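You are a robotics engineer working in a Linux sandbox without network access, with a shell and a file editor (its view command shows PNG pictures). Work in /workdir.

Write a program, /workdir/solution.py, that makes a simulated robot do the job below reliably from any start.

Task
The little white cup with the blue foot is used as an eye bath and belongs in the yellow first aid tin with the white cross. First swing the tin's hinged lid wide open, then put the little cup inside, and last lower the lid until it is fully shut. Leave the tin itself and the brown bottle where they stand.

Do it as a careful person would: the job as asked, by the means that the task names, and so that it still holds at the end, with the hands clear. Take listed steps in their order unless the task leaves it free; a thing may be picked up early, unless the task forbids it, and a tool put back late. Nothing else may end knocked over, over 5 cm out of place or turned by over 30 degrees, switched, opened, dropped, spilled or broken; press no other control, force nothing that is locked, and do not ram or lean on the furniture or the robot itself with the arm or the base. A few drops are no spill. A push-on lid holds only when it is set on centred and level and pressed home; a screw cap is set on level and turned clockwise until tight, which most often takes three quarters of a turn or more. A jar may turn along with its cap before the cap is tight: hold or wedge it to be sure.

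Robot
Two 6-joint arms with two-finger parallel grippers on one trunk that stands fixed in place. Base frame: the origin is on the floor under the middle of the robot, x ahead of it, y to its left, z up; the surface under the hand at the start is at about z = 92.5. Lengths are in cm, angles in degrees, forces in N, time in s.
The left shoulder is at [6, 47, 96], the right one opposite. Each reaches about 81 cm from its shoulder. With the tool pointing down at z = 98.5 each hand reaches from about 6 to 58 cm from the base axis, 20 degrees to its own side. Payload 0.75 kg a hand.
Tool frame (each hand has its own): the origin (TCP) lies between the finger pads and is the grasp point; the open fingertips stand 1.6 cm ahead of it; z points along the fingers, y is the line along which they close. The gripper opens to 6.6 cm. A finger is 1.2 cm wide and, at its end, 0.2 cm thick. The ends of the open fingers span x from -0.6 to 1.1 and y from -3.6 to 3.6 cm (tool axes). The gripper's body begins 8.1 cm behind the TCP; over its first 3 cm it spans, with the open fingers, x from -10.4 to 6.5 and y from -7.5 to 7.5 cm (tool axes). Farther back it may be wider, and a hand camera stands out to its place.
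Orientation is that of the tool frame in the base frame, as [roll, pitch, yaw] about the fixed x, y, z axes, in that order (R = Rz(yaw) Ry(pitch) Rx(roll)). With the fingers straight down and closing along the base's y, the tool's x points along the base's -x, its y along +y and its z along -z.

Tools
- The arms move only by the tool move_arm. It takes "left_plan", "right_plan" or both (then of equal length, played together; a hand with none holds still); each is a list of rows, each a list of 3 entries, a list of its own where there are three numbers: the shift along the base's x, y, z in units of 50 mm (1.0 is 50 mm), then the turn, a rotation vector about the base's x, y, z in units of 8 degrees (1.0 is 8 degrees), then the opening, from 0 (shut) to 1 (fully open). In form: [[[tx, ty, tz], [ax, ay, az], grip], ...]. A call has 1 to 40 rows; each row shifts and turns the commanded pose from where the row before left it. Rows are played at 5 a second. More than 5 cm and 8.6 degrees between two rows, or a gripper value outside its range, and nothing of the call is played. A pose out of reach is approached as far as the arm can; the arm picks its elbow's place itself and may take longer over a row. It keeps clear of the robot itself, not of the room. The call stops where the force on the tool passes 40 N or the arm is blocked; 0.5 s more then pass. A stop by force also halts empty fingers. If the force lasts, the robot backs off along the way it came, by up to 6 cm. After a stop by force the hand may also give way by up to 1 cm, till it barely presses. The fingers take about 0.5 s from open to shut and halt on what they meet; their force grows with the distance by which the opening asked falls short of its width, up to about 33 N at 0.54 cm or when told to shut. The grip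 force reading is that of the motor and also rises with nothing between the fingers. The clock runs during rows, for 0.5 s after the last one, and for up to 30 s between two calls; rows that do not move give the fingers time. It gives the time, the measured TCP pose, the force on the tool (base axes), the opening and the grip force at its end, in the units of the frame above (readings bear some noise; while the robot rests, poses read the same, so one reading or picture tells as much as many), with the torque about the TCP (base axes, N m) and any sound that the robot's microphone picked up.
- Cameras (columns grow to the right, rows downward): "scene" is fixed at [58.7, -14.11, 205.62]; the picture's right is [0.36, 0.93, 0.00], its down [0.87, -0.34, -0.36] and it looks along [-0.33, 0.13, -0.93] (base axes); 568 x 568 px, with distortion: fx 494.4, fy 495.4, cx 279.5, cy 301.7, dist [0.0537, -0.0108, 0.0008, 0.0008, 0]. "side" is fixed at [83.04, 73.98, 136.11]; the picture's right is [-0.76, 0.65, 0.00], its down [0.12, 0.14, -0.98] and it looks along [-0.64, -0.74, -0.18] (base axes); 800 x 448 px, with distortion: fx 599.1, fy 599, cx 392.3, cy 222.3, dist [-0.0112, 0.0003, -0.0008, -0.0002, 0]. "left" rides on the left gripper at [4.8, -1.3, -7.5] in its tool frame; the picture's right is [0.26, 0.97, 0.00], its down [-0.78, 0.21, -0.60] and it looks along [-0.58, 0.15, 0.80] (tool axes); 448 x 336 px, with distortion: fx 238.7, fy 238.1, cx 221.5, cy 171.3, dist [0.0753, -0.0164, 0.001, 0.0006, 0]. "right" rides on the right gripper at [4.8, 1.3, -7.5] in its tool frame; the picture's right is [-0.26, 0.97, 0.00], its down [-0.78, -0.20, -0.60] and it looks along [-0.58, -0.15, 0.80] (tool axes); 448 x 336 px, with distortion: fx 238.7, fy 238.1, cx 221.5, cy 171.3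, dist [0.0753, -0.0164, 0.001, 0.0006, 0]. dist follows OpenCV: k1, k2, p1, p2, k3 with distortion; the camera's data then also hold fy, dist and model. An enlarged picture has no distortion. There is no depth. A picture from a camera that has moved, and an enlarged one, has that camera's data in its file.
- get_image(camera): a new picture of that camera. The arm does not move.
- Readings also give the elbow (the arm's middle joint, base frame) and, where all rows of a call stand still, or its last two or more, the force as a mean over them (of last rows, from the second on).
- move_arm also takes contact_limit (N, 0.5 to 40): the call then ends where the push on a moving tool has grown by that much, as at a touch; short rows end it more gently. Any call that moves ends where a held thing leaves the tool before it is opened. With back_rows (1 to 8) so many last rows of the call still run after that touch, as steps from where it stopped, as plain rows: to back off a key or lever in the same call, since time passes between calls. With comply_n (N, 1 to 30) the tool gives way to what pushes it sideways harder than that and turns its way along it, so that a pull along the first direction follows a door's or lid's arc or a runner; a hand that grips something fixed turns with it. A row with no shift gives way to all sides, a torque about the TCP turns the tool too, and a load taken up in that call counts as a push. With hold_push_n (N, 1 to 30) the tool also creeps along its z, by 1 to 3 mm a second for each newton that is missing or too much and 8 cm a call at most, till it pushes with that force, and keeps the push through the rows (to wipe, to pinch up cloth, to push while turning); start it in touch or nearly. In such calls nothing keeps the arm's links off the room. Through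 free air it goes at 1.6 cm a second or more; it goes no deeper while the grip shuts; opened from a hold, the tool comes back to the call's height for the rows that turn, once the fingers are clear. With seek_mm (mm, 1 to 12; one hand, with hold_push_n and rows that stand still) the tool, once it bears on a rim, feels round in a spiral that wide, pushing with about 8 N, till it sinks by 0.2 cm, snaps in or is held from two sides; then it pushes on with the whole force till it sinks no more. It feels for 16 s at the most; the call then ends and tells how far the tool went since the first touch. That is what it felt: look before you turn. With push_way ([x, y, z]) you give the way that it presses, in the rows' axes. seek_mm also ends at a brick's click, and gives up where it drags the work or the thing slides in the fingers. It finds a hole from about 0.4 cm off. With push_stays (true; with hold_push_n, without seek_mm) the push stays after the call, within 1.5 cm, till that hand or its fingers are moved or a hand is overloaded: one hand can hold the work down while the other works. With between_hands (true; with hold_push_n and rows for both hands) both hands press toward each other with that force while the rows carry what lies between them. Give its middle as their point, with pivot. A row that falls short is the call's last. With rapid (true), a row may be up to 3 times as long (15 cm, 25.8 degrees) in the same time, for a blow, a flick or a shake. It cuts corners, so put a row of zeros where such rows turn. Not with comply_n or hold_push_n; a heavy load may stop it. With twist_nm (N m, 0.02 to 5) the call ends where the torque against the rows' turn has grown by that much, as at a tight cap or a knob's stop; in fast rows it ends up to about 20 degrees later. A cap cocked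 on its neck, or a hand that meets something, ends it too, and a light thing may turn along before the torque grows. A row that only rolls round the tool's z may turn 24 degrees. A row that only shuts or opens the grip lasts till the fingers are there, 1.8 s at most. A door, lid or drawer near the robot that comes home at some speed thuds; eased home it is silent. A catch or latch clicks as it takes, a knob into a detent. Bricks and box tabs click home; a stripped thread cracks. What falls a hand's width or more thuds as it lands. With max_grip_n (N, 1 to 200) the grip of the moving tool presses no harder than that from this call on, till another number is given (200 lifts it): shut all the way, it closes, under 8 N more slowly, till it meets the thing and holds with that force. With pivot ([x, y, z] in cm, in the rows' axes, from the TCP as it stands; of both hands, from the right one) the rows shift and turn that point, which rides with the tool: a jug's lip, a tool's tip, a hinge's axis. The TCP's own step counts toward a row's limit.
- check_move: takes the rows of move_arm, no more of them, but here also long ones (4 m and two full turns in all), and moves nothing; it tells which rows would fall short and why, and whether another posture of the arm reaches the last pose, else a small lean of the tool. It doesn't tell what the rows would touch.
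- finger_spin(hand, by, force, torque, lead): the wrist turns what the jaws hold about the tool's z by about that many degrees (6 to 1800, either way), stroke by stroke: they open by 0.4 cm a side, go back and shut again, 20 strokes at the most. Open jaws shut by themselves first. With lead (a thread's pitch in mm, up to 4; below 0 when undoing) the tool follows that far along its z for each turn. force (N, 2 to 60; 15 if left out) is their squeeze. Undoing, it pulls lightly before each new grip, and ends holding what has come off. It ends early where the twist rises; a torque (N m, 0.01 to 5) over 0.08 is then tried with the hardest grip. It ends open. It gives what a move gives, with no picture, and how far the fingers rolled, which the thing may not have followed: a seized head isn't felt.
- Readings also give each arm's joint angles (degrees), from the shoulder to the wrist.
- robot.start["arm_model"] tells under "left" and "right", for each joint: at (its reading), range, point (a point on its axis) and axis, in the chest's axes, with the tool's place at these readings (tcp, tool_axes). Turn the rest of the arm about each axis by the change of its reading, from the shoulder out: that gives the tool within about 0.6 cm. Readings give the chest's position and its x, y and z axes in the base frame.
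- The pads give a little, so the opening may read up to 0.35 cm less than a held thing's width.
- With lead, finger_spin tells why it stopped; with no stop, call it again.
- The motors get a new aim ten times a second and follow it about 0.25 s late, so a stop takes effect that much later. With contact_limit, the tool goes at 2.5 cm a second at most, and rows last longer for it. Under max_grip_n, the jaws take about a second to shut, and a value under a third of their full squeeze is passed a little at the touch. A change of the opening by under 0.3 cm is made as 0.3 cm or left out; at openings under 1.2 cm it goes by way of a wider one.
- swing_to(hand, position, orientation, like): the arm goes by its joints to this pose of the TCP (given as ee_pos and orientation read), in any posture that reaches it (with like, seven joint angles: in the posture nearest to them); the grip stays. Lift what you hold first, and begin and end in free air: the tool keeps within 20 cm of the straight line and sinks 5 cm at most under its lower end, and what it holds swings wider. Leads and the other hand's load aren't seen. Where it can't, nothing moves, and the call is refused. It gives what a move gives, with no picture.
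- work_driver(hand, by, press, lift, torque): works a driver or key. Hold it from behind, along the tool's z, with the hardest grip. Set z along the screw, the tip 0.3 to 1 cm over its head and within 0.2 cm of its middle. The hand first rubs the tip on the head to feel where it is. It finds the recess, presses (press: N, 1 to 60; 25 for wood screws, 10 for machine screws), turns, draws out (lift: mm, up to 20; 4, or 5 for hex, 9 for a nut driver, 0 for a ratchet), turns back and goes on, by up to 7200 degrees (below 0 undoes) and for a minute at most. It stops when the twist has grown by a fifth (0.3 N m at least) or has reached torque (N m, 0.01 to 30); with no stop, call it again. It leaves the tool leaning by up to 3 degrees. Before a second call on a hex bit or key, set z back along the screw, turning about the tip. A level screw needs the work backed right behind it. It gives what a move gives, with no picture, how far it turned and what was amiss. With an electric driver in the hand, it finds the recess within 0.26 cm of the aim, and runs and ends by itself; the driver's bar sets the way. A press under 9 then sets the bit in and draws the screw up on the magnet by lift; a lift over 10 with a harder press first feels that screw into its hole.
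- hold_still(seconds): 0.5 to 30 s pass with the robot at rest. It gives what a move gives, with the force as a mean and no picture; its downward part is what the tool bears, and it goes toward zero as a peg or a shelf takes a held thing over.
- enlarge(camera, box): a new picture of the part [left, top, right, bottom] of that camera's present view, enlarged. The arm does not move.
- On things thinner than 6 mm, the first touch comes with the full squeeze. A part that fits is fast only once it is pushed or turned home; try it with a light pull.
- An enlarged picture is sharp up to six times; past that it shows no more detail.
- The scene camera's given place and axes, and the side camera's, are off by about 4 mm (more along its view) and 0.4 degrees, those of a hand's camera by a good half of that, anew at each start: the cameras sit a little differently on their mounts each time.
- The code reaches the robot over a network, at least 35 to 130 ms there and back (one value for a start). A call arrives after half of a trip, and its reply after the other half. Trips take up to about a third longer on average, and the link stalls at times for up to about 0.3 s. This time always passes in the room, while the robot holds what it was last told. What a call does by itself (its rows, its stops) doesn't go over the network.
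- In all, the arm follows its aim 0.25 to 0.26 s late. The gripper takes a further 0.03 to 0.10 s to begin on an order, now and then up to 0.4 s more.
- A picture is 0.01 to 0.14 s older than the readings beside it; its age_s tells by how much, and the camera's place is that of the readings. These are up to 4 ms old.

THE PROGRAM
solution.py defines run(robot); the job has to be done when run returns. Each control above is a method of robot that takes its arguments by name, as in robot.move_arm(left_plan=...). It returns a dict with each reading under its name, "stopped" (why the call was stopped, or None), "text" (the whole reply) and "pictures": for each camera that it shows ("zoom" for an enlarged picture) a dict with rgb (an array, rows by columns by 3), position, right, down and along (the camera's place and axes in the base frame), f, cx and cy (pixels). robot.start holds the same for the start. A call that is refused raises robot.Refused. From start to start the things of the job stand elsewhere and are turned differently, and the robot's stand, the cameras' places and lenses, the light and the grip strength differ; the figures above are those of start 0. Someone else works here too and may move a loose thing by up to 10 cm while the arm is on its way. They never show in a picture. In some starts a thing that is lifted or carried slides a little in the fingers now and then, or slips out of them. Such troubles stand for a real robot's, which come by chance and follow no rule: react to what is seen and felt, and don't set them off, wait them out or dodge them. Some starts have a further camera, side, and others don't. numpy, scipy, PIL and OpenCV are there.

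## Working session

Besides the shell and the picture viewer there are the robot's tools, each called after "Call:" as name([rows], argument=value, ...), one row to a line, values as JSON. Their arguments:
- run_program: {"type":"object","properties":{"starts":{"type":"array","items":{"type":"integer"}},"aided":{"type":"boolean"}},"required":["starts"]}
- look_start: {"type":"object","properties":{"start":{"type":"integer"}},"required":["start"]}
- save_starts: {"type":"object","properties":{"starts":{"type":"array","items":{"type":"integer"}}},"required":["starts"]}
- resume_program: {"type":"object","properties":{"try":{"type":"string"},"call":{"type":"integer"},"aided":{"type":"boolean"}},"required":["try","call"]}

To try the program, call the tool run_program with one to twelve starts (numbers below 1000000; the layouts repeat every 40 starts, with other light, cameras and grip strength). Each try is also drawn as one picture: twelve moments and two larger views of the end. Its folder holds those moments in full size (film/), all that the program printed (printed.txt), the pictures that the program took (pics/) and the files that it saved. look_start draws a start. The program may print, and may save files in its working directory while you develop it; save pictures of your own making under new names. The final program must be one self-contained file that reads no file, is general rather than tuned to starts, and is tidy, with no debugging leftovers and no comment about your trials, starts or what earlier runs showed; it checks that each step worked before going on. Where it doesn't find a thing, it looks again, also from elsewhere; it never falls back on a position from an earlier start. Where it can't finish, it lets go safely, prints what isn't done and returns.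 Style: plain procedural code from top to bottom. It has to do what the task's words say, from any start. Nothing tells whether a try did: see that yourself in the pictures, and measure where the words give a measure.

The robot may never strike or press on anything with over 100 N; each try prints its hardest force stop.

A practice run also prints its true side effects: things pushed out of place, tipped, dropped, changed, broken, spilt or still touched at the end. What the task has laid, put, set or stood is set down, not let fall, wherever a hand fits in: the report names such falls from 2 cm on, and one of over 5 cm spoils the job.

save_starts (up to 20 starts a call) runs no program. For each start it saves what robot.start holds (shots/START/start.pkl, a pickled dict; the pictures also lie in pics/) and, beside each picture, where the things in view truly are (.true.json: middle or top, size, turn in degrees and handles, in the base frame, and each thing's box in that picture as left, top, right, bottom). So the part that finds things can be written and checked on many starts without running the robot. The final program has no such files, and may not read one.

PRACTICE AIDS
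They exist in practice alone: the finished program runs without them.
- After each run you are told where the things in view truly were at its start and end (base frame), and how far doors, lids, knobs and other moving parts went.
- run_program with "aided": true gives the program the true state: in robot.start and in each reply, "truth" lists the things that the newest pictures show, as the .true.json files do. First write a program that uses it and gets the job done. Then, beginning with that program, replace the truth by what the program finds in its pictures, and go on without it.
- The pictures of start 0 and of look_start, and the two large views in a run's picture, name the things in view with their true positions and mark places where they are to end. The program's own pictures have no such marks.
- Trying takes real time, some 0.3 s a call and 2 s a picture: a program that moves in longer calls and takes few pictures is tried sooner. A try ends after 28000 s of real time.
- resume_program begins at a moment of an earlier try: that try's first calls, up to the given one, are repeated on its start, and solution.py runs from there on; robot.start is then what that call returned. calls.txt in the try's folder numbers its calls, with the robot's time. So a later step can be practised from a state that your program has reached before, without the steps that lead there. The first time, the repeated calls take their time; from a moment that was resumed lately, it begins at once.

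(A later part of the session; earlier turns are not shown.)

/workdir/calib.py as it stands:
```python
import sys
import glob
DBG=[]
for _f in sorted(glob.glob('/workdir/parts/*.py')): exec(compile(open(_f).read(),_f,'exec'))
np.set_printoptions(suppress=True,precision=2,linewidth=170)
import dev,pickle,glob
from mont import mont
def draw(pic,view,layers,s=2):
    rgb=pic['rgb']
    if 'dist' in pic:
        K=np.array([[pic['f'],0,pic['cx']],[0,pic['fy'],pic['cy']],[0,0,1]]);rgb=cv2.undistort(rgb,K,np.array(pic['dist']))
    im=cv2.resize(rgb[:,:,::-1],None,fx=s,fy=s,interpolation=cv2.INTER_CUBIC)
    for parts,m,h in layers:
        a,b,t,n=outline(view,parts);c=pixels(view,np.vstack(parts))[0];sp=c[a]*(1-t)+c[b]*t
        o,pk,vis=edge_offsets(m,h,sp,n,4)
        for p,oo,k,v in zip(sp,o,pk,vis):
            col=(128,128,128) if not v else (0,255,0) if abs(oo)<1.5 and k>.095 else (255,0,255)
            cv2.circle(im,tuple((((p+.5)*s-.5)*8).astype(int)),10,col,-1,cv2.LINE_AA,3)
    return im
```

```bash
cd /workdir && cat parts/a_head.py parts/b_arm.py && cat parts/g_look.py
```

```text
"""Open the first aid tin, stand the little cup in it and shut the lid again.

Lengths are in cm and angles in degrees. The tin's frame has its origin under the middle of the tin,
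x toward the side with the cross, y along the hinge and z up.
"""
import itertools

import cv2
import numpy as np
from scipy.linalg import block_diag
from scipy.spatial.transform import Rotation

HANDS = ("left", "right")
UP = np.array([0.0, 0.0, 1.0])

# The counter; appliances stand along its back
COUNTER = 92.5
BACK_OF_COUNTER = 60.0
APPLIANCE_HEIGHT = 19.0
MAP_CORNER, MAP_SIZE = np.array([10.0, -75.0]), (90, 150)

# The arms
SHOULDER = {"left": np.array([6.0, 47.0, 96.0]), "right": np.array([6.0, -47.0, 96.0])}
UPPER_ARM = np.array([5.955, 0.0, 30.0])
FOREARM = 30.0
WRIST_TO_TCP = 19.97
LONGEST_REACH = 60.3
JOINT_LOW = np.array([-150.0, -70.0, 8.0, -165.0, 16.0, -168.0])
JOINT_HIGH = np.array([150.0, 67.0, 165.0, 165.0, 122.0, 168.0])
LEVEL_TOOL = np.array([[0.0, 0.0, 1.0], [0.0, 1.0, 0.0], [-1.0, 0.0, 0.0]])

# The gripper. A finger's cross sections: z, least and greatest x, inner and outer y beyond the gap.
FULL_GAP, EMPTY_GAP, PICKING_PLAY, LEAVING_PLAY = 6.6, 0.06, 2.1, 1.1
FINGER = np.array([[1.6, -0.14, 0.86, 0.0, 0.17],
                   [-2.3, -1.67, 1.62, 0.44, 2.02],
                   [-3.6, -2.2, 2.2, 0.5, 2.55],
                   [-5.0, -2.7, 3.1, 0.5, 2.8],
                   [-7.5, -2.0, 2.2, 0.6, 2.8]])
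FINGERTIP = np.array([0.36, 0.0, 1.6])

# The tin, as boxes in its frame, and the bandage rolls that stand in it
BODY = np.array([[-5.5, -12.0, 0.0], [5.5, 12.0, 14.0]])
LID = np.array([[-5.45, -12.2, 14.1], [6.1, 12.2, 16.5]])
HINGE, WALL = np.array([-5.5, 0.0, 14.1]), 0.2
CROSS_HEIGHT, CROSS_ARM, CROSS_BAR = 7.9, 4.6, 1.65
ROLL_TOPS = np.array([[0.0, -7.0, 7.4], [0.0, 0.0, 7.4], [0.0, 7.0, 7.4]])
ROLL_RADIUS = 2.2
WIDE_OPEN, OPEN_ENOUGH, SHUT_ENOUGH = 98.0, 90.0, 2.0
LIFTING_RADIUS = 9.7

# The cup (bowl, stem, foot) and the bottle (body, shoulder, cap), as radius and height
CUP = [[(2.4, 5.2), (2.07, 3.15), (0.8, 2.05)], [(0.7, 2.1), (0.7, 1.1)], [(0.7, 1.1), (1.96, 0.05)]]
CUP_RADIUS, FOOT_RADIUS, CUP_HEIGHT, BOWL_HEIGHT = 2.4, 2.0, 5.2, 4.35
CUP_BALLS = np.array([[0.0, 0.0, 4.2, 2.4], [1.4, 1.4, 1.8, 0.0], [1.4, -1.4, 1.8, 0.0], [-1.4, 1.4, 1.8, 0.0], [-1.4, -1.4, 1.8, 0.0]])
LYING = 85.6
BOTTLE = [[(3.0, 0.0), (3.0, 11.2)], [(3.0, 11.2), (1.3, 14.8)], [(1.45, 14.8), (1.45, 17.0)]]
BOTTLE_RADIUS, BOTTLE_HEIGHT = 3.0, 17.0

# Costs of plans: from here on the cup is handed over by way of the counter, or a plan is refused
RELAY_COST, TOO_RISKY = 1.5, 25.0
FREE_ROOM = 5.0
ERROR_DOUBT = np.diag([3.5, 3.5, 3.5, 1.2, 1.2, 1.0]) ** 2
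MOST_ROUNDS = 20

# Pixels between the samples of an outline
OUTLINE_STEP = 4.0


class Unfinished(Exception):
    """A step could not be done."""


# ---------------------------------------------------------------- geometry

def turn(axis, angle):
    """Rotation matrices about the x, y or z axis, for one angle or an array of them."""
    angle = np.radians(np.asarray(angle, float))
    k = "xyz".index(axis)
    i, j = (k + 1) % 3, (k + 2) % 3
    matrix = np.zeros(angle.shape + (3, 3))
    matrix[..., k, k] = 1.0
    matrix[..., i, i] = matrix[..., j, j] = np.cos(angle)
    matrix[..., j, i] = np.sin(angle)
    matrix[..., i, j] = -np.sin(angle)
    return matrix


def turn_by(vector):
    return Rotation.from_rotvec(vector, degrees=True).as_matrix()


def turn_between(first, second):
    return Rotation.from_matrix(second @ first.T).as_rotvec(degrees=True)


def aim(heading, pitch, roll):
    """Tool axes for fingers that point along a heading, pitched down and rolled."""
    return turn("z", heading) @ turn("y", pitch) @ turn("x", roll) @ LEVEL_TOOL


def length(vectors):
    return np.sqrt(np.sum(np.square(vectors), axis=-1))


def grid(*axes):
    return np.array(list(itertools.product(*axes)), float)


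def box_distance(points, box):
    """Distance from a box, below zero inside it."""
    beyond = np.maximum(box[0] - points, points - box[1])
    return length(np.maximum(beyond, 0.0)) + np.minimum(beyond.max(axis=-1), 0.0)


def from_tin(tin, points):
    """Base coordinates of points in the frame of a tin that stands at (x, y, yaw)."""
    return np.asarray(points, float) @ turn("z", tin[2]).T + [tin[0], tin[1], COUNTER]


def into_tin(tin, points):
    return (points - np.array([tin[0], tin[1], COUNTER])) @ turn("z", tin[2])


def swung(points, angle):
    """Points of the shut lid (tin frame) when the lid stands open by the angle."""
    x, y, z = np.moveaxis(np.asarray(points, float) - HINGE, -1, 0)
    cos, sin = np.cos(np.radians(angle)), np.sin(np.radians(angle))
    return np.stack(np.broadcast_arrays(x * cos - z * sin, y, x * sin + z * cos), axis=-1) + HINGE


def rounded_box(box, corner, edge):
    """Vertices of a box with rounded upright corners and rounded top and bottom edges."""
    points = []
    for sx, sy, sz in itertools.product((0, 1), repeat=3):
        sign = np.array([sx, sy, sz]) * 2 - 1
        centre = box[[sx, sy, sz], [0, 1, 2]] - sign * [corner, corner, edge]
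        for around, rise in np.radians(grid((0, 30, 60, 90), (0, 45, 90))):
            radius = corner - edge * (1 - np.cos(rise))
            points.append(centre + sign * [radius * np.cos(around), radius * np.sin(around), edge * np.sin(rise)])
    return np.array(points)


def turned_shape(profile):
    """Vertices of the solid that a list of (radius, height) sweeps about the z axis."""
    around = np.radians(np.arange(0, 360, 15))
    return np.vstack([np.c_[r * np.cos(around), r * np.sin(around), np.full(len(around), z)] for r, z in profile])


def between(start, end, count):
    return start + np.linspace(0, 1, count)[:, None] * (end - start)


def finger_shape(side, gap, depths):
    """Corners of a finger's cross sections at these depths (tool frame); side is 1 or -1."""
    sections = [[np.interp(-z, -FINGER[:, 0], column) for column in FINGER.T] for z in depths]
    return np.array([[x, side * (gap / 2 + y), z] for z, x0, x1, y0, y1 in sections for x in (x0, x1) for y in (y0, y1)])


def bowl_grips(pitches):
    """Poses of the TCP in the cup's frame (by slope and pitch) with a finger on either side of the bowl, and its width."""
    axes = aim(0, pitches, 0)[None]
    return BOWL_HEIGHT * UP - axes @ [0.3, 0.0, 0.6], axes, 4.7


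def rim_grips(pitches, slopes):
    """The same with the bowl's wall between the fingers, which takes less room; the slope's sign picks the side.

    The flatter the inner finger comes in, the less deep its tip can go without its edge meeting the rim.
    """
    axes = turn("x", -slopes)[:, None] @ aim(0, pitches, 0)
    depths = np.interp(pitches, (40, 75, 105, 130), (0.55, 1.6, 1.6, 0.55))
    ahead = np.interp(pitches, (40, 70, 105, 130), (0.65, 0.45, -0.5, -0.62))
    points = np.stack(np.broadcast_arrays(ahead, np.sign(slopes)[:, None] * (2.1 - 0.16 * depths), CUP_HEIGHT - depths), axis=-1)
    return points - axes @ FINGERTIP, axes, 0.6


BODY_SHAPE = rounded_box(BODY, 1.0, 0.3)
LID_SHAPE = rounded_box(LID, 0.5, 0.5)
CROSS_SHAPE = [grid([BODY[1, 0]], (-a, a), (CROSS_HEIGHT - b, CROSS_HEIGHT + b))
               for a, b in ((CROSS_ARM, CROSS_BAR), (CROSS_BAR, CROSS_ARM))]
HINGE_SHAPE = grid((-5.4, -4.9), (-11.0, 11.0), [13.5])
MOUTH_SHAPE = grid((-4.9, 4.9), (-11.2, 11.2), [BODY[1, 2]])
ROLL_SHAPE = [turned_shape([(ROLL_RADIUS, 0.0), (ROLL_RADIUS, -7.0)]) + top for top in ROLL_TOPS]
CUP_SHAPE = [turned_shape(profile) for profile in CUP]
BOTTLE_SHAPE = [turned_shape(profile) for profile in BOTTLE]
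GRIPS = [bowl_grips(np.arange(35, 146, 5)), rim_grips(np.arange(40, 131, 5), np.array([-13, -8, -3, 3, 8, 13]))]


# ---------------------------------------------------------------- the arm's shape and reach

def pose_of(reading, hand):
    roll, pitch, yaw = reading[hand + "_orientation"]
    return np.array(reading[hand + "_ee_pos"], float), turn("z", yaw) @ turn("y", pitch) @ turn("x", roll)


def apply(axes, vectors):
    return (axes @ np.asarray(vectors, float)[..., None])[..., 0]


def tool_pose(hand, joints):
    """The TCP's place and axes for joint angles (arrays of them are taken too)."""
    waist, shoulder, elbow, twist, bend, roll = np.moveaxis(joints, -1, 0)
    forearm = turn("z", waist) @ turn("y", shoulder + elbow - 90)
    wrist = SHOULDER[hand] + turn("z", waist) @ turn("y", shoulder) @ UPPER_ARM + FOREARM * forearm[..., 0]
    axes = forearm @ turn("x", twist) @ turn("y", bend) @ turn("x", roll) @ LEVEL_TOOL
    return wrist + WRIST_TO_TCP * axes[..., 2], axes


def joints_for(hand, place, axes):
    """Joint angles for poses of the TCP, and the slack to the arm's limits (below zero: out of reach)."""
    wrist = place - WRIST_TO_TCP * axes[..., 2] - SHOULDER[hand]
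    span, upper = length(wrist), length(UPPER_ARM)
    rise = np.degrees(np.arcsin(wrist[..., 2] / span))
    at_shoulder, at_wrist = (np.degrees(np.arccos(np.clip((a * a + span * span - b * b) / (2 * a * span), -1, 1)))
                             for a, b in ((upper, FOREARM), (FOREARM, upper)))
    waist = np.degrees(np.arctan2(wrist[..., 1], wrist[..., 0]))
    shoulder = 90 - rise - at_shoulder - np.degrees(np.arctan2(UPPER_ARM[0], UPPER_ARM[2]))
    rest = turn("y", rise - at_wrist) @ turn("z", -waist) @ axes @ LEVEL_TOOL.T
    joints = np.stack([waist, shoulder, at_wrist - rise - shoulder + 90,
                       np.degrees(np.arctan2(rest[..., 1, 0], -rest[..., 2, 0])),
                       np.degrees(np.arccos(np.clip(rest[..., 0, 0], -1, 1))),
                       np.degrees(np.arctan2(rest[..., 0, 1], rest[..., 0, 2]))], axis=-1)
    margin = np.minimum(joints - JOINT_LOW, JOINT_HIGH - joints).min(axis=-1)
    return joints, np.minimum(LONGEST_REACH - span, margin / 4)


def hand_balls(hand):
    """Balls (x, y, z, radius in the tool frame) that cover the rail, both cameras and the wrist."""
    side = -1 if hand == "left" else 1
    return np.vstack([grid((-1.5, 1.5), np.linspace(-7.1, 7.1, 9), [-8.0], [0.7]), grid((-1.5, 1.5), (-7.1, 7.1), [-9.8], [0.7]),
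                      grid((-2.8, 2.8), (-2.5, 0.0, 2.5), [-9.9], [0.8]),
                      grid([-9.3], (-1.1, 1.1), [-11.2], [1.8]), grid([-7.2], (-1.1, 1.1), [-12.2], [1.8]),
                      [[5.4, 1.4 * side, -8.1, 1.3], [3.3, 0.8 * side, -8.6, 0.6], [-5.0, 0.0, -12.5, 1.6],
                       [-1.0, 0.0, -11.3, 3.0], [0.0, 0.0, -15.0, 3.3], [0.0, 0.0, -19.5, 3.5]]])


def finger_balls(gap, *pushers):
    """Small balls along the fingers' edges; the ends of the fingers on the pushers' sides are left out."""
    depths = np.array([1.6, 0.3, -1.0, -1.9, -2.8, -3.6, -4.3, -5.0, -6.2])
    points = np.vstack([finger_shape(side, gap, depths[2:] if side in pushers else depths) for side in (1, -1)])
    return np.c_[points, np.full(len(points), 0.1)]


def placed(balls, place, axes):
    """Balls of the tool frame in the base frame, for poses of the TCP."""
    centres = place[..., None, :] + balls[:, :3] @ np.swapaxes(axes, -1, -2)
    return np.concatenate([centres, np.broadcast_to(balls[:, 3:], centres.shape[:-1] + (1,))], axis=-1)


def arm_balls(hand, place, axes):
    """Balls that cover the forearm and the hand without its fingers."""
    joints, _ = joints_for(hand, place, axes)
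    forearm = (turn("z", joints[..., 0]) @ turn("y", joints[..., 1] + joints[..., 2] - 90))[..., 0]
    back = np.array([[4.0], [8.0], [13.0], [19.0], [25.0], [30.0]])
    centres = (place - WRIST_TO_TCP * axes[..., 2])[..., None, :] - back * forearm[..., None, :]
    balls = np.concatenate([centres, np.full(centres.shape[:-1] + (1,), 3.3)], axis=-1)
    return np.concatenate([placed(hand_balls(hand), place, axes), balls], axis=-2)


# ---------------------------------------------------------------- looking

def camera_mount(start, hand):
    """A hand camera's place in the tool frame, and its line of sight past the fingers."""
    place, axes = pose_of(start, hand)
    picture = start["pictures"][hand]
    sight = np.array(picture["along"]) - 0.15 * np.array(picture["down"])
    return (picture["position"] - place) @ axes, sight @ axes / length(sight)


def in_tool_frame(view, place, axes):
    return dict(view, place=(view["place"] - place) @ axes, axes=view["axes"] @ axes)


def mount_error(start, hand):
    """How far off (tool frame) a hand camera sees its own open fingertips."""
    view = in_tool_frame(make_view(start["pictures"][hand]), *pose_of(start, hand))
    hidden = np.maximum(view["hidden"], silhouette(view, [finger_shape(side, FULL_GAP, (-1.8, -4.5, -7.0)) for side in (1, -1)], 6))
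    offset, share, _, _ = fit_outlines(
        view, lambda n: [([finger_shape(side, FULL_GAP, (1.6, -2.3)) + n for side in (1, -1)], -view["light"], hidden)],
        np.zeros(3), [0.3] * 3, (16, 12, 8, 5, 3, 3))
    return offset if share > 0.5 else np.zeros(3)


def sight_grip(rig, hand, view):
    """Find how the cup sits in the fingers by now, and mark what it hides. It counts as shifted only on good grounds."""
    own = in_tool_frame(view, *pose_of(rig["reading"], hand))
    place, axes, width = rig["held"]["grip"]
    pads = place + axes @ FINGERTIP / 2

    def grip_of(numbers):
        spin = turn("y", numbers[0]) @ turn("x", numbers[1])
        return spin @ (place - pads) + pads + numbers[2:], spin @ axes, width

    def model(numbers):
        return cup_layers(own, cup_parts(*cup_in_hand(grip_of(numbers))))

    guesses = np.array([[0, 0], [12, 0], [-12, 0], [0, 7], [0, -7], [25, 0], [-25, 0]])
    fits = [fit_outlines(own, model, np.zeros(5), [0.5, 0.5, 0.03, 0.03, 0.03], (3,))]
    fits += [fit_outlines(own, model, np.r_[guess, 0, 0, 0], [5, 3, 0.6, 0.3, 0.6], (24, 16, 10, 6, 3, 3)) for guess in guesses]
    weights = np.r_[1.15, np.where(guesses.any(axis=1), 0.85, 1.0)]
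    numbers, share, count, _ = fits[np.argmax(weights * [fit[1] * fit[2] ** 0.5 for fit in fits])]
    SHOW(own, model, numbers, share, count, _, "grip")
    if share > 0.6:
        rig["held"]["grip"] = grip_of(numbers)
    view["hidden"] = np.maximum(view["hidden"], silhouette(own, cup_parts(*cup_in_hand(rig["held"]["grip"])), 6))


def look(rig, camera):
    """A camera's view, with what the robot hides in it."""
    view = make_view(rig["robot"].get_image(camera=camera)["pictures"][camera])
    if camera in HANDS:
        view["place"] -= pose_of(rig["reading"], camera)[1] @ rig["mount errors"][camera]
        view["doubt"] = 4.0
    hide_robot(view, rig["reading"], camera)
    if holds_cup(rig, camera):
        sight_grip(rig, camera, view)
    return view


def look_closer(rig, view, parts):
    """An enlarged view of these parts from the scene camera, or its whole view if they are out of it."""
    spots = pixels(view, np.vstack(parts))[0]
    size = np.array(view["light"].shape[::-1])
    low, high = np.clip([spots.min(axis=0) - 40, spots.max(axis=0) + 40], 0, size).astype(int).tolist()
    if min(high[0] - low[0], high[1] - low[1]) < 40:
        return view
    view = make_view(rig["robot"].enlarge(camera="scene", box=low + high)["pictures"]["zoom"])
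    hide_robot(view, rig["reading"])
    return view


def look_from(rig, room, point, directions, distance):
    """Bring a hand camera to look at a point from about one of these directions; gives the hand."""
    hand, place, axes = plan_look(room, rig["cameras"], point, directions, distance)
    go(rig, room, hand, place, axes)
    return hand


def put_right(rig, hand, view):
    """A hand camera's view from where that camera truly is."""
    error, wrist = rig["error"], wrist_of(rig, hand)
    spin = turn_by(error[:3])
    return dict(view, place=wrist + spin @ (view["place"] - wrist) - error[3:], axes=view["axes"] @ spin.T)


def error_doubt(rig, hand):
    """The covariance of the working hand's error; it grows with the way that the hand has gone since the last sighting."""
    if rig["sighting"] is None:
        return ERROR_DOUBT
    covariance, pose = rig["sighting"]
    way = off_by(rig, hand, *pose)
    return 1.5 * covariance + np.diag(np.repeat([0.15 + 0.06 * way, 0.05 + 0.02 * way], 3) ** 2)


def note_error(rig, hand, numbers, covariance):
    rig["error"], rig["sighting"] = numbers[:6], (covariance[:6, :6], pose_of(rig["reading"], hand))


def sight_tin(rig, room, hand, view, lids=None):
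    """Fit the tin in a hand camera's view to learn the hand's error against it, and the lid's angle from these guesses.

    With no error known yet, the fit is begun from several turns of the hand. Tells whether the tin was seen.
    """
    tin, wrist = room["tin"], wrist_of(rig, hand)
    camera = into_tin(tin, view["place"])

    def model(numbers):
        parts = as_read(tin_parts(tin, numbers[6]), numbers, wrist)
        hidden = view["hidden"]
        if room["bottle"] is not None and length(room["bottle"] - view["place"][:2]) < length(camera[:2]) + 5:
            hidden = np.maximum(hidden, silhouette(view, as_read(bottle_parts(room["bottle"]), numbers, wrist), 8))
        layers = [(parts, view["yellow"], hidden)]
        if room["front known"] and camera[0] > BODY[1, 0] + 2:
            layers.append((as_read([from_tin(tin, bar) for bar in CROSS_SHAPE], numbers, wrist), -view["yellow"], hidden))
        if room["lid"] > OPEN_ENOUGH and not room["cup inside"]:
            beyond = 1 - silhouette(view, as_read([from_tin(tin, MOUTH_SHAPE)], numbers, wrist))
            layers.append((as_read([from_tin(tin, roll) for roll in ROLL_SHAPE], numbers, wrist), view["pale"],
                           np.max([hidden, beyond, silhouette(view, parts[1:2])], axis=0)))
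        return layers

    guesses, spans = [rig["error"]], (28, 18, 12, 8, 5, 3, 3)
    if rig["sighting"] is None:
        guesses, spans = np.c_[np.vstack([np.zeros(3), 4.5 * np.eye(3), -4.5 * np.eye(3)]), np.zeros((7, 3))], (40, *spans)
    doubt = block_diag(error_doubt(rig, hand), (5.0 if lids else 1.0 if room["lid"] else 0.01) ** 2)
    fits = [fit_outlines(view, model, np.r_[guess, lid], doubt, spans) for guess in guesses for lid in lids or [room["lid"]]]
    numbers, share, count, covariance = max(fits, key=lambda fit: fit[1] * fit[2])
    SHOW(view, model, numbers, share, count, covariance, "tin")
    if share < 0.45 or count < (30 if rig["sighting"] is None else 20):
        return False
    note_error(rig, hand, numbers, covariance)
    if lids:
        room["lid"] = float(numbers[6]) if numbers[6] > SHUT_ENOUGH else 0.0
    return True


def check_tin(rig, room, hand, lids=None):
    """Take a hand camera's view, which has to show the tin; gives that view put right."""
    view = look(rig, hand)
    if not sight_tin(rig, room, hand, view, lids):
        raise Unfinished("the hand camera doesn't show the tin where it was seen")
    return put_right(rig, hand, view)


def come_to_tin(rig, room, hand, place, axes):
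    """Bring a hand to free air near a pose at the tin and learn its error there, or else from farther off."""
    for wanted in (FREE_ROOM, 2.5 * FREE_ROOM):
        come_near(rig, room, hand, place, axes, tin_corners(room), wanted)
        if sight_tin(rig, room, hand, look(rig, hand)):
            return
    raise Unfinished("the hand camera doesn't show the tin where it was seen")


def check_cup(rig, room, hand):
    """Fit the cup in a hand camera's view to learn the hand's error against it. The cup has to be where it was seen."""
    view, cup, wrist = look(rig, hand), room["cup"], wrist_of(rig, hand)

    def model(numbers):
        return cup_layers(view, as_read(cup_parts(*cup_frame(cup)), numbers, wrist))

    offsets = np.linspace(-3, 3, 5)
    guesses = grid([0], [0], [0], offsets, offsets, [0]) if rig["sighting"] is None else [rig["error"]]
    fits = [fit_outlines(view, model, guess, error_doubt(rig, hand), (24, 16, 10, 6, 3, 3)) for guess in guesses]
    error, share, count, covariance = max(fits, key=lambda fit: fit[1] ** 2 * fit[2])
    SHOW(view, model, error, share, count, covariance, "cup")
    if share < 0.5 or count < 15 or length(error[3:]) > 4.5:
        room["not the cup"].append(cup)
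        raise Unfinished("the cup isn't where it was seen")
    note_error(rig, hand, error, covariance)


def lookouts(rig, room, scene):
    """The scene camera's view, then views of one part of the counter after another from a hand camera high above it."""
    yield scene
    for x, y in ((46, -25), (46, 25), (50, 0), (50, -45), (50, 45)):
        hand = look_from(rig, room, np.array([x, y, COUNTER]), [[-0.3, 0, 1]], 42)
        view = look(rig, hand)
        yield put_right(rig, hand, view) if room["tin"] is not None and sight_tin(rig, room, hand, view) else view


def look_for(rig, room, scene, finder):
    """What a finder makes of the first view in which it finds anything, or None."""
    return next((found for found in map(finder, lookouts(rig, room, scene)) if found is not None), None)


def survey_tin(rig, room, scene):
    """Find the tin; gives the lid's angle as seen from above."""
    lids = (0, 25, 50, 75, WIDE_OPEN) if room["lid touched"] else (0,)
    found = look_for(rig, room, scene, lambda view: find_tin(view, room["tin"], lids))
    if found is None:
        raise Unfinished("the tin is nowhere to be seen")
    room["tin"] = found[:3]
    return found[3]


def survey_front(rig, room, scene):
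    """The lid's lip is over the cross: find which long side has it, by a hand camera if need be."""
    tin = room["tin"]
    side = cross_side(look_closer(rig, scene, tin_parts(tin, 0)), tin, room["bottle"])
    for slant in (0, 35, -35):
        if not side:
            outward = turn("z", tin[2] + slant)[:, 0]
            hand = look_from(rig, room, from_tin(tin, [0, 0, 9]), [outward + 0.8 * UP, 0.8 * UP - outward], 32)
            view = look(rig, hand)
            side = sight_tin(rig, room, hand, view) and cross_side(put_right(rig, hand, view), tin, room["bottle"])
    if not side:
        raise Unfinished("the cross on the tin is nowhere to be seen")
    room["tin"], room["front known"] = tin + [0, 0, 90 - 90 * side], True


def survey_lid(rig, room, seen):
    """Settle the lid's angle. Seen from above, only a lid that stands up is sure; else a hand camera looks from lower down."""
    if min(seen, room["lid"]) > 65:
        room["lid"] = seen
    else:
        directions = turn("z", room["tin"][2] + np.arange(-90, 91, 15))[..., 0] + 0.3 * UP
        hand = look_from(rig, room, from_tin(room["tin"], [0, 0, 13]), directions, 30)
        check_tin(rig, room, hand, sorted({0.0, 12.0, seen, room["lid"]}))


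def survey_cup(rig, room, scene):
    """Find the cup on the counter or, once it has been carried, in the open tin."""
    tin, spots = room["tin"], counter_spots(0.6)
    spots = spots[(box_distance(into_tin(tin, spots + UP), BODY) > 1.5) & (spots[:, 0] > room["edge"] - 1)]
    for place in room["not the cup"]:
        spots = spots[length(spots[:, :2] - place[:2]) > 1.5]
    room["cup"] = find_cup(scene, spots)
    if room["cup"] is not None:
        closer = find_cup(look_closer(rig, scene, cup_parts(*cup_frame(room["cup"]))), spots_near(room["cup"], 2.0))
        room["cup"] = room["cup"] if closer is None else closer
    from_mouth = np.inf if rig["cup left at"] is None else box_distance(into_tin(tin, rig["cup left at"])[:2], BODY[:, :2])
    if from_mouth < 15:
        room["cup inside"] = shows_cup_inside(look_closer(rig, scene, tin_parts(tin, room["lid"])), tin, room["lid"])
        if not room["cup inside"] and room["cup"] is None:
            hand = look_from(rig, room, from_tin(tin, ROLL_TOPS[1]), [UP + 0.2 * turn("z", tin[2])[:, 0]], 32)
            room["cup inside"] = shows_cup_inside(check_tin(rig, room, hand), tin, room["lid"])
    if room["cup inside"]:
        room["cup"] = None
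    elif room["cup"] is None:
        room["cup"] = look_for(rig, room, scene, lambda view: find_cup(view, spots))
        # Last held over the tin's mouth and seen nowhere else, it can only lie in the shade beside the rolls.
        room["cup inside"] = room["cup"] is None and from_mouth < 1
        if room["cup"] is None and not room["cup inside"]:
            room["not the cup"] = []
            raise Unfinished("the cup is nowhere to be seen")


def survey(rig, room):
    """With both hands out of the way, see where everything is and how far the job has got."""
    park(rig, room)
    scene = look(rig, "scene")
    lid = survey_tin(rig, room, scene)
    bottle = find_bottle(scene) if room["front known"] else look_for(rig, room, scene, find_bottle)
    room["bottle"] = room["bottle"] if bottle is None else bottle
    things = tin_parts(room["tin"], lid) + ([] if room["bottle"] is None else bottle_parts(room["bottle"]))
    cup = find_cup(scene, counter_spots(0.6))
    things += [] if cup is None else cup_parts(*cup_frame(cup))
    room["clutter"], room["free spots"], room["edge"] = counter_maps(scene, things)
    if not room["front known"]:
        survey_front(rig, room, scene)
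    if room["lid touched"]:
        survey_lid(rig, room, lid)
    if not room["cup inside"]:
        survey_cup(rig, room, scene)
```

```bash
cd /workdir && cat t_joint.py && cat t_fake.py && cat dev_tail.py
```

```text
from calib import *
def track(run):
    L=pickle.load(open(f'runs/{run}/log.pkl','rb'))
    cmd={h:[np.array([30.0,47.0 if h=='left' else -47.0,116.0]),aim(0,90,0)] for h in HANDS}
    for kw,r in L['moves']:
        (k,rows),=kw.items();h=k[:-5]
        for t,a,g in rows:
            cmd[h][0]=cmd[h][0]+np.array(t)*5; cmd[h][1]=turn_by(np.array(a)*8)@cmd[h][1]
        if r['stopped']: cmd[h]=list(pose_of(r,h))
        yield r,h,joints_for(h,*cmd[h])[0],joints_for(h,*pose_of(r,h))[0],np.sum([x[1] for x in rows],axis=0)*8,cmd[h][0]
if __name__=='__main__':
    last=None
    for r,h,qc,qm,rot,pc in track(sys.argv[1]):
        if int(sys.argv[2])<=r['call']<=int(sys.argv[3]):
            print(r['call'],'z',r[h+'_ee_pos'][2],'rot %.1f'%length(rot),'lag',(qc-qm).round(1),'moved',(qm-last[1]).round(1),'dcmd',(qc-last[0]).round(1))
        last=(qc,qm)
    print(qm)
# kinematic fake robot, enough to run planning/moving code paths without pictures changing
from calib import *
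import calib,time
def SHOW(*a): pass
calib.SHOW=SHOW
s=int(sys.argv[1])
start=pickle.load(open(f'shots/{s}/start.pkl','rb'))
class Rob:
    class Refused(Exception): pass
    def __init__(s): s.start=start; s.r={k:v for k,v in start.items() if k!='pictures'}; s.n=0; s.log=[]
    def move_arm(s,**kw):
        (k,rows),=kw.items(); h=k[:-5]; s.n+=1
        p,A=pose_of(s.r,h); s.r=dict(s.r)
        for t,a,g in rows:
            assert length(np.array(t))<=1 and length(np.array(a))*8<=8.6,(t,a)
            p=p+np.array(t)*5; A=turn_by(np.array(a)*8)@A; s.log.append(p)
        s.r[h+'_ee_pos']=p; s.r[h+'_orientation']=Rotation.from_matrix(A).as_euler('xyz',degrees=True)
        s.r[h+'_gripper_width']=max(g*6.6, s.w if g==0 or g*6.6<s.w else 0); s.r['stopped']=None
        return s.r
    w=0
    def get_image(s,camera): return start
    def enlarge(s,**k): return {'pictures':{'zoom':start['pictures']['scene']}}
rob=Rob()
T=dev.truth(s)
calib.sight_tin=lambda *a,**k: (k.get('lids') or len(a)>4) is False or True
def st(rig,room,hand,view,lids=None):
    if lids: room['lid']=lids[-1]
    return True
calib.sight_tin=st; calib.check_cup=lambda *a:None; calib.sight_grip=lambda *a:None
calib.cross_side=lambda v,tin,b: 1 if np.cos(np.radians(tin[2]-T['yaw']))>0 else -1
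rig = {"robot": rob, "reading": start, "gaps": dict.fromkeys(HANDS, FULL_GAP), "held": None, "cup left at": None,
           "hand": HANDS[0], "at work": False, "error": np.zeros(6), "sighting": None,
           "cameras": {hand: camera_mount(start, hand) for hand in HANDS},
           "mount errors": {hand: mount_error(start, hand) for hand in HANDS}}
room = {"tin": None, "front known": False, "lid": 0.0, "lid touched": False, "depth": 0.0, "bottle": None,
            "cup": None, "cup carried": False, "cup in mouth": False, "cup inside": False, "not the cup": [],
            "clutter": BACK_OF_COUNTER - MAP_CORNER[0] - np.indices(MAP_SIZE, np.float32)[0], "free spots": [], "edge": 0.0,
            "shift": np.zeros(3), "slack": 2.3, "failures": []}
t0=time.time()
survey(rig,room); print(room['tin'],room['cup'],T['cup'],room['edge'],len(room['free spots']),time.time()-t0)
_ft=calib.find_tin; calib.find_tin=lambda *a:None
open_lid(rig,room); print('open',rob.n,time.time()-t0,room['lid'])
_pc=calib.plan_carrying
def pc(room):
    o=_pc(room); rob.w=o[1][2]; return o
calib.plan_carrying=pc
pick_cup(rig,room); n=len(rob.log); print('pick',rob.n,time.time()-t0)
set_cup_down(rig,room,rig['held']['seats']); print('put',rob.n,time.time()-t0,'min x',np.min(rob.log[n:],axis=0))
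rob.w=0; room['cup inside']=True
shut_lid(rig,room); print('shut',rob.n,time.time()-t0)
park(rig,room); print('done',rob.n)


# ======================= development logging (not in the final program)
import builtins, functools, pickle, traceback, time as _time
np.set_printoptions(suppress=True, precision=2, linewidth=200)
_LINES, _BRIEF = [], []
def print(*a):
    text = " ".join(map(str, a)); _LINES.append(text)
    if text.startswith(("Trouble", "Not done", "The cup", "Traceback", "PUT", "END")): _BRIEF.append(text[-600:] if text[0:2] == "Tr" else text)
class _Dbg(list):
    def append(self, x):
        list.append(self, x)
        if isinstance(x, tuple) and x[0] in ("inside", "heights"): print("   ", *x)
DBG = _Dbg()
LOG = {"n": 0, "truth": {}, "moves": [], "fits": [], "calls": 0, "last": None, "all": []}
_make_view = make_view
def make_view(picture):
    view = _make_view(picture); view["pic"] = picture
    return view
def SHOW(view, model, numbers, share, count, cov, name):
    if numbers is None: return
    pic = view["pic"]; rgb = pic["rgb"]
    if pic.get("dist") is not None:
        rgb = cv2.undistort(rgb, np.array([[pic["f"], 0, pic["cx"]], [0, pic["fy"], pic["cy"]], [0, 0, 1]]), np.array(pic["dist"]))
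    im = np.ascontiguousarray(rgb[:, :, ::-1]); per = []
    for parts, m, h in model(numbers):
        a, b, t, n = outline(view, parts); c = pixels(view, np.vstack(parts))[0]; sp = c[a] * (1 - t) + c[b] * t
        o, pk, vis = edge_offsets(m, h, sp, n, 4)
        per.append(f"{np.sum(vis & (abs(o) < 1.5) & (pk > .095))}/{vis.sum()}")
        for p, oo, k, v in zip(sp, o, pk, vis):
            if np.abs(p).max() < 2000:
                col = (128, 128, 128) if not v else (0, 255, 0) if abs(oo) < 1.5 and k > .095 else (255, 0, 255)
                cv2.circle(im, tuple((p * 8).astype(int).tolist()), 8, col, -1, cv2.LINE_AA, 3)
    LOG["n"] += 1
    cv2.imwrite(f"fit{LOG['n']:02d}_{name}.jpg", im)
    print(f"  FIT {LOG['n']} {name} {np.asarray(numbers)} share {share:.2f} {' '.join(per)} sd {np.sqrt(np.diag(cov)).round(1)} #{LOG['calls']}")
class _Robot:
    def __init__(self, robot): self.r = robot; self.start = robot.start; self.Refused = robot.Refused; LOG["last"] = {k: v for k, v in robot.start.items() if k not in ("pictures", "truth")}
    def __getattr__(self, name):
        def call(**kw):
            LOG["calls"] += 1
            out = getattr(self.r, name)(**kw)
            LOG["all"] = out.get("truth") or []
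            for t in LOG["all"]:
                key = t["name"]
                if "lid" in key: val, tol = (t["now"],), [20 if 16 < t["now"] < 85 else 1.5]
                elif key == "egg cup": val, tol = (*t["centre"], t.get("tilt") or 0), [2.5, 2.5, 2.5, 8]
                elif key in ("first aid tin", "medicine bottle"): val, tol = (*t["centre"], t.get("tilt") or 0, t["yaw"] if "tin" in key else 0), [.25, .25, .15, .9, 1.5]
                else: continue
                old = LOG["truth"].get(key)
                if old is None or (np.abs(np.subtract(old, val)) > (tol if name == "move_arm" and "creep" in _STACK else 0.05)).any():
                    if not (key == "egg cup" and name != "move_arm" and "set_cup_down" in _STACK): print("    TRUE", key, val, f"#{LOG['calls']}")
                    LOG["truth"][key] = val
            if name == "move_arm":
                LOG["last"] = {k: v for k, v in out.items() if k not in ("pictures", "truth")}
                LOG["moves"].append((kw, dict(LOG["last"], truth=out.get("truth"), call=LOG["calls"])))
                extra = [l for l in out["text"].split("\n") if l and not l.startswith(("time", "left_", "right_", "chest", "left joints allow", "right joints allow", "stops so far"))]
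                if extra or out["stopped"]: print("    NOTE", out["time"], out["stopped"], " / ".join(extra)[:300], f"#{LOG['calls']}")
                LOG["time"] = out.get("time")
            if name in ("get_image", "enlarge"):
                LOG["fits"].append(dict({k: v for k, v in out.items() if k != "text"}, reading=LOG["last"], call=LOG["calls"], state=LOG.get("state", lambda: None)()))
            return out
        return call
def _on_roll():
    cup = [t for t in LOG["all"] if t["name"] == "egg cup"]; rolls = [t for t in LOG["all"] if t["name"] == "bandage roll"]
    if not cup: return "?"
    c = np.array(cup[0]["centre"]); text = f"cup z {c[2]} tilt {cup[0].get('tilt')}"
    if rolls:
        r = min(rolls, key=lambda t: length(c[:2] - t["centre"][:2])); text += f" off {c[:2] - r['centre'][:2]} roll tilts {[t.get('tilt') for t in rolls]}"
    return text
_STACK = []
def _trace(name):
    f = globals()[name]
    def g(*a, **k):
        n0 = len(LOG["moves"]); d0 = len(DBG); t0 = _time.process_time(); _STACK.append(name)
        if name in _TOP: LOG["state"] = lambda: pickle.loads(pickle.dumps(({k: v for k, v in a[0].items() if k not in ("robot", "reading")}, {k: v for k, v in a[1].items() if k != "clutter"}, list(_STACK))))
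        before = _on_roll() if name == "set_gap" else ""
        try: out = f(*a, **k)
        except Unfinished as e:
            print(f"{name} RAISED {e} t={LOG.get('time')} #{LOG['calls']}", DBG[d0:] if name.startswith("plan") else ""); raise
        finally: _STACK.pop()
        txt = ""
        if name in ("plan_opening", "plan_shutting"): txt = f"cost {DBG[-1]:.1f} {min(DBG[d0:-1], key=lambda d: d[-2])}"
        if name == "plan_look": txt = f"cost {DBG[-1]:.1f} {out[0]} {out[1]} {_hpr(out[2])}"
        if name == "plan_carrying":
            z = out[1][1][:, 2]; LOG["grip"] = f"{out[0]} w{out[1][2]} p{np.degrees(np.arctan2(-z[2], z[0])):.0f} s{np.degrees(np.arcsin(-out[1][1][2, 1])):.0f}"
            txt = f"cost {DBG[-1]:.1f} {LOG['grip']} spin {out[2]} seats {len(out[3])} {out[3][0][0]}"
        if name == "plan_lowering":
            if "plan_carrying" in _STACK: return out
            txt = f"cost {out[0]:.1f} {DBG[-1][2][2:]} foot {out[3][0][-1]}"; LOG["put"] = out[0]
        if name == "plan_setting_down": return out
        if name == "plan_staging": txt = f"offset {out - a[3]} room {clearance(a[1], np.vstack([placed(tips_of(a[0], a[2]), out, a[4]), arm_balls(a[2], out, a[4])]), a[1]['lid'])[0]:.1f}"
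        if name == "creep":
            ax = np.broadcast_to(a[3], (len(a[2]), 3, 3))[-1]; off = off_by(a[0], a[1], *reading_for(a[0], a[1], a[2][-1], ax))
            txt = f"off {off:.2f} at {a[2][-1]} {_hpr(ax)}"
            if len(a[2]) == 1 and a[4] < 1.6 and a[5] in (0.4, 0.5) and off < 0.5: return out
        if name == "travel": txt = f"{a[2]} off {off_by(a[0], a[2], a[3], a[4]):.2f} at {a[3]} {_hpr(a[4])}"
        if name == "set_gap":
            txt = f"{out}"
            if "set_cup_down" in _STACK: print(f"PUT {LOG.get('grip')} c{LOG['put']:.1f} {before} -> {_on_roll()}")
        if name == "survey": r = a[1]; txt = f"tin {r['tin']} lid {r['lid']:.1f} cup {r['cup']} inside {r['cup inside']} bottle {r['bottle']} spots {len(r['free spots'])} edge {r['edge']}"
        print(f"{'' if name in _TOP else ' '}{name} t={LOG.get('time')} #{LOG['calls']} +{len(LOG['moves']) - n0} cpu {_time.process_time() - t0:.0f} {txt}")
        return out
    globals()[name] = g
def _hpr(A):
    z = A[:, 2]; h = np.degrees(np.arctan2(z[1], z[0])); p = np.degrees(np.arcsin(np.clip(-z[2], -1, 1)))
    M = aim(h, p, 0).T @ A
    return f"hpr({h:.0f},{p:.0f},{np.degrees(np.arctan2(M[1, 0], M[0, 0])):.0f})"
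_TOP = "survey open_lid pick_cup set_cup_down shut_lid".split()
for _n in list(globals()):
    if _n in _TOP + "creep travel set_gap".split() or _n.startswith("plan_") and _n != "plan_travel": _trace(_n)
_run = run
def run(robot):
    try: _run(_Robot(robot))
    except Exception: print(traceback.format_exc())
    print(f"END t={LOG.get('time')} calls {LOG['calls']} cpu {_time.process_time():.0f}")
    open("log.txt", "w").write("\n".join(_LINES) + "\n"); builtins.print("\n".join(_BRIEF[-12:]))
    pickle.dump({k: LOG[k] for k in ("moves", "fits")}, open("log.pkl", "wb"))
```

```bash
cd /workdir && export OMP_NUM_THREADS=1 && ls runs | tail -14 && grep -n "heights" runs/022_start*/log.txt | cut -c1-330
```

```text
020_start138
020_start140
022_start129
022_start133
022_start142
022_start146
022_start147
022_start148
022_start151
022_start152
022_start154
022_start158
022_start159
022_start51
runs/022_start129/log.txt:106:    heights [ 1.04  1.17  0.82 -0.33]
runs/022_start129/log.txt:139:    heights [6.   6.03 5.42 5.11 4.61 4.61 4.57 4.57 4.56 4.57 4.56 4.55]
runs/022_start133/log.txt:156:    heights [0.9  0.75 0.37 0.22 0.48 0.65 1.62 1.37]
runs/022_start133/log.txt:215:    heights [6.   5.9  5.38 4.99 4.99 4.96 4.96 5.01 4.98 4.99 4.98]
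runs/022_start142/log.txt:94:    heights [ 1.64  1.85  2.11  2.57  2.2   2.1   1.47  1.    0.26 -0.41]
runs/022_start142/log.txt:128:    heights [6.   5.72 5.4  5.21 5.09 5.08 5.12 5.01 4.99 4.98 4.99]
runs/022_start146/log.txt:78:    heights [5.44 5.28 4.97 5.06 5.11 5.5  5.58 5.6 ]
runs/022_start146/log.txt:136:    heights [ 1.4   1.18  0.9   0.55  0.2  -0.16]
runs/022_start146/log.txt:169:    heights [6.   5.67 5.34 4.96 4.74 4.62 4.61 4.61 4.62 4.62 4.61 4.6 ]
runs/022_start147/log.txt:90:    heights [ 1.31  0.95  0.39 -0.77]
runs/022_start147/log.txt:129:    heights [6.   5.87 5.8  5.53 5.52 5.5  5.43 5.39 5.34 5.24 5.06 4.99 5.   4.99 5.   4.99 4.99]
runs/022_start148/log.txt:86:    heights [ 1.21  1.17  1.13  0.25 -0.42]
runs/022_start148/log.txt:126:    heights [6.   5.77 5.64 5.49 5.35 5.38 5.14 5.02 4.78 4.75 4.75 4.75 4.75 4.76 4.75]
runs/022_start148/log.txt:147:    heights [6.   5.93 5.42 5.22 4.96 4.66 4.61 4.61 4.61 4.59 4.66 4.59 4.61]
runs/022_start148/log.txt:167:    heights [6.   6.22 6.15 5.94 5.76 5.76 5.59 5.56 5.46 5.14 4.99 4.99 4.98 4.98 5.01 5.   5.  ]
runs/022_start151/log.txt:106:    heights [5.33 5.01 4.84 4.51 4.26 4.02 3.78 3.62 3.63 3.59 3.58 3.55 3.54 3.5 ]
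runs/022_start151/log.txt:163:    heights [ 1.3   1.27  0.89 -0.2 ]
runs/022_start151/log.txt:197:    heights [6.   5.85 4.99 4.8  4.8  4.79 4.82 4.81 4.79 4.79]
runs/022_start152/log.txt:96:    heights [ 1.66  1.9   2.01  2.63  2.57  2.45  2.22  0.37 -0.27]
runs/022_start152/log.txt:128:    heights [6.   5.94 5.55 4.98 4.95 4.95 4.97 4.98 4.95 4.94 4.94]
runs/022_start154/log.txt:103:    heights [ 1.59  1.33 -0.67]
runs/022_start154/log.txt:136:    heights [6.   5.89 5.32 5.   5.01 5.   5.   5.   4.99 4.99 4.99]
runs/022_start158/log.txt:91:    heights [ 1.    0.33 -0.21]
runs/022_start158/log.txt:151:    heights [6.   5.42 5.1  4.88 4.75 4.75 4.76 4.8  4.79 4.74 4.73]
runs/022_start158/log.txt:171:    heights [6.   5.73 5.61 5.22 5.01 4.97 4.97 4.96 4.95 5.61]
runs/022_start159/log.txt:93:    heights [5.61 4.99 4.68 4.43 4.31 4.25 3.98 3.83 3.81 3.77 3.74 3.74 3.74 3.74]
runs/022_start159/log.txt:155:    heights [1.44 1.41 1.14 1.05 1.06 1.09 1.   1.05 1.12]
runs/022_start159/log.txt:213:    heights [6.   5.99 5.12 4.98 4.98 4.99 4.99 4.98 4.99 4.98]
runs/022_start51/log.txt:90:    heights [1.21 2.26 2.88 2.8  2.12 0.07]
runs/022_start51/log.txt:130:    heights [6.   6.01 5.64 4.79 4.74 4.76 4.77 4.81 4.77 4.78 4.77]
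```

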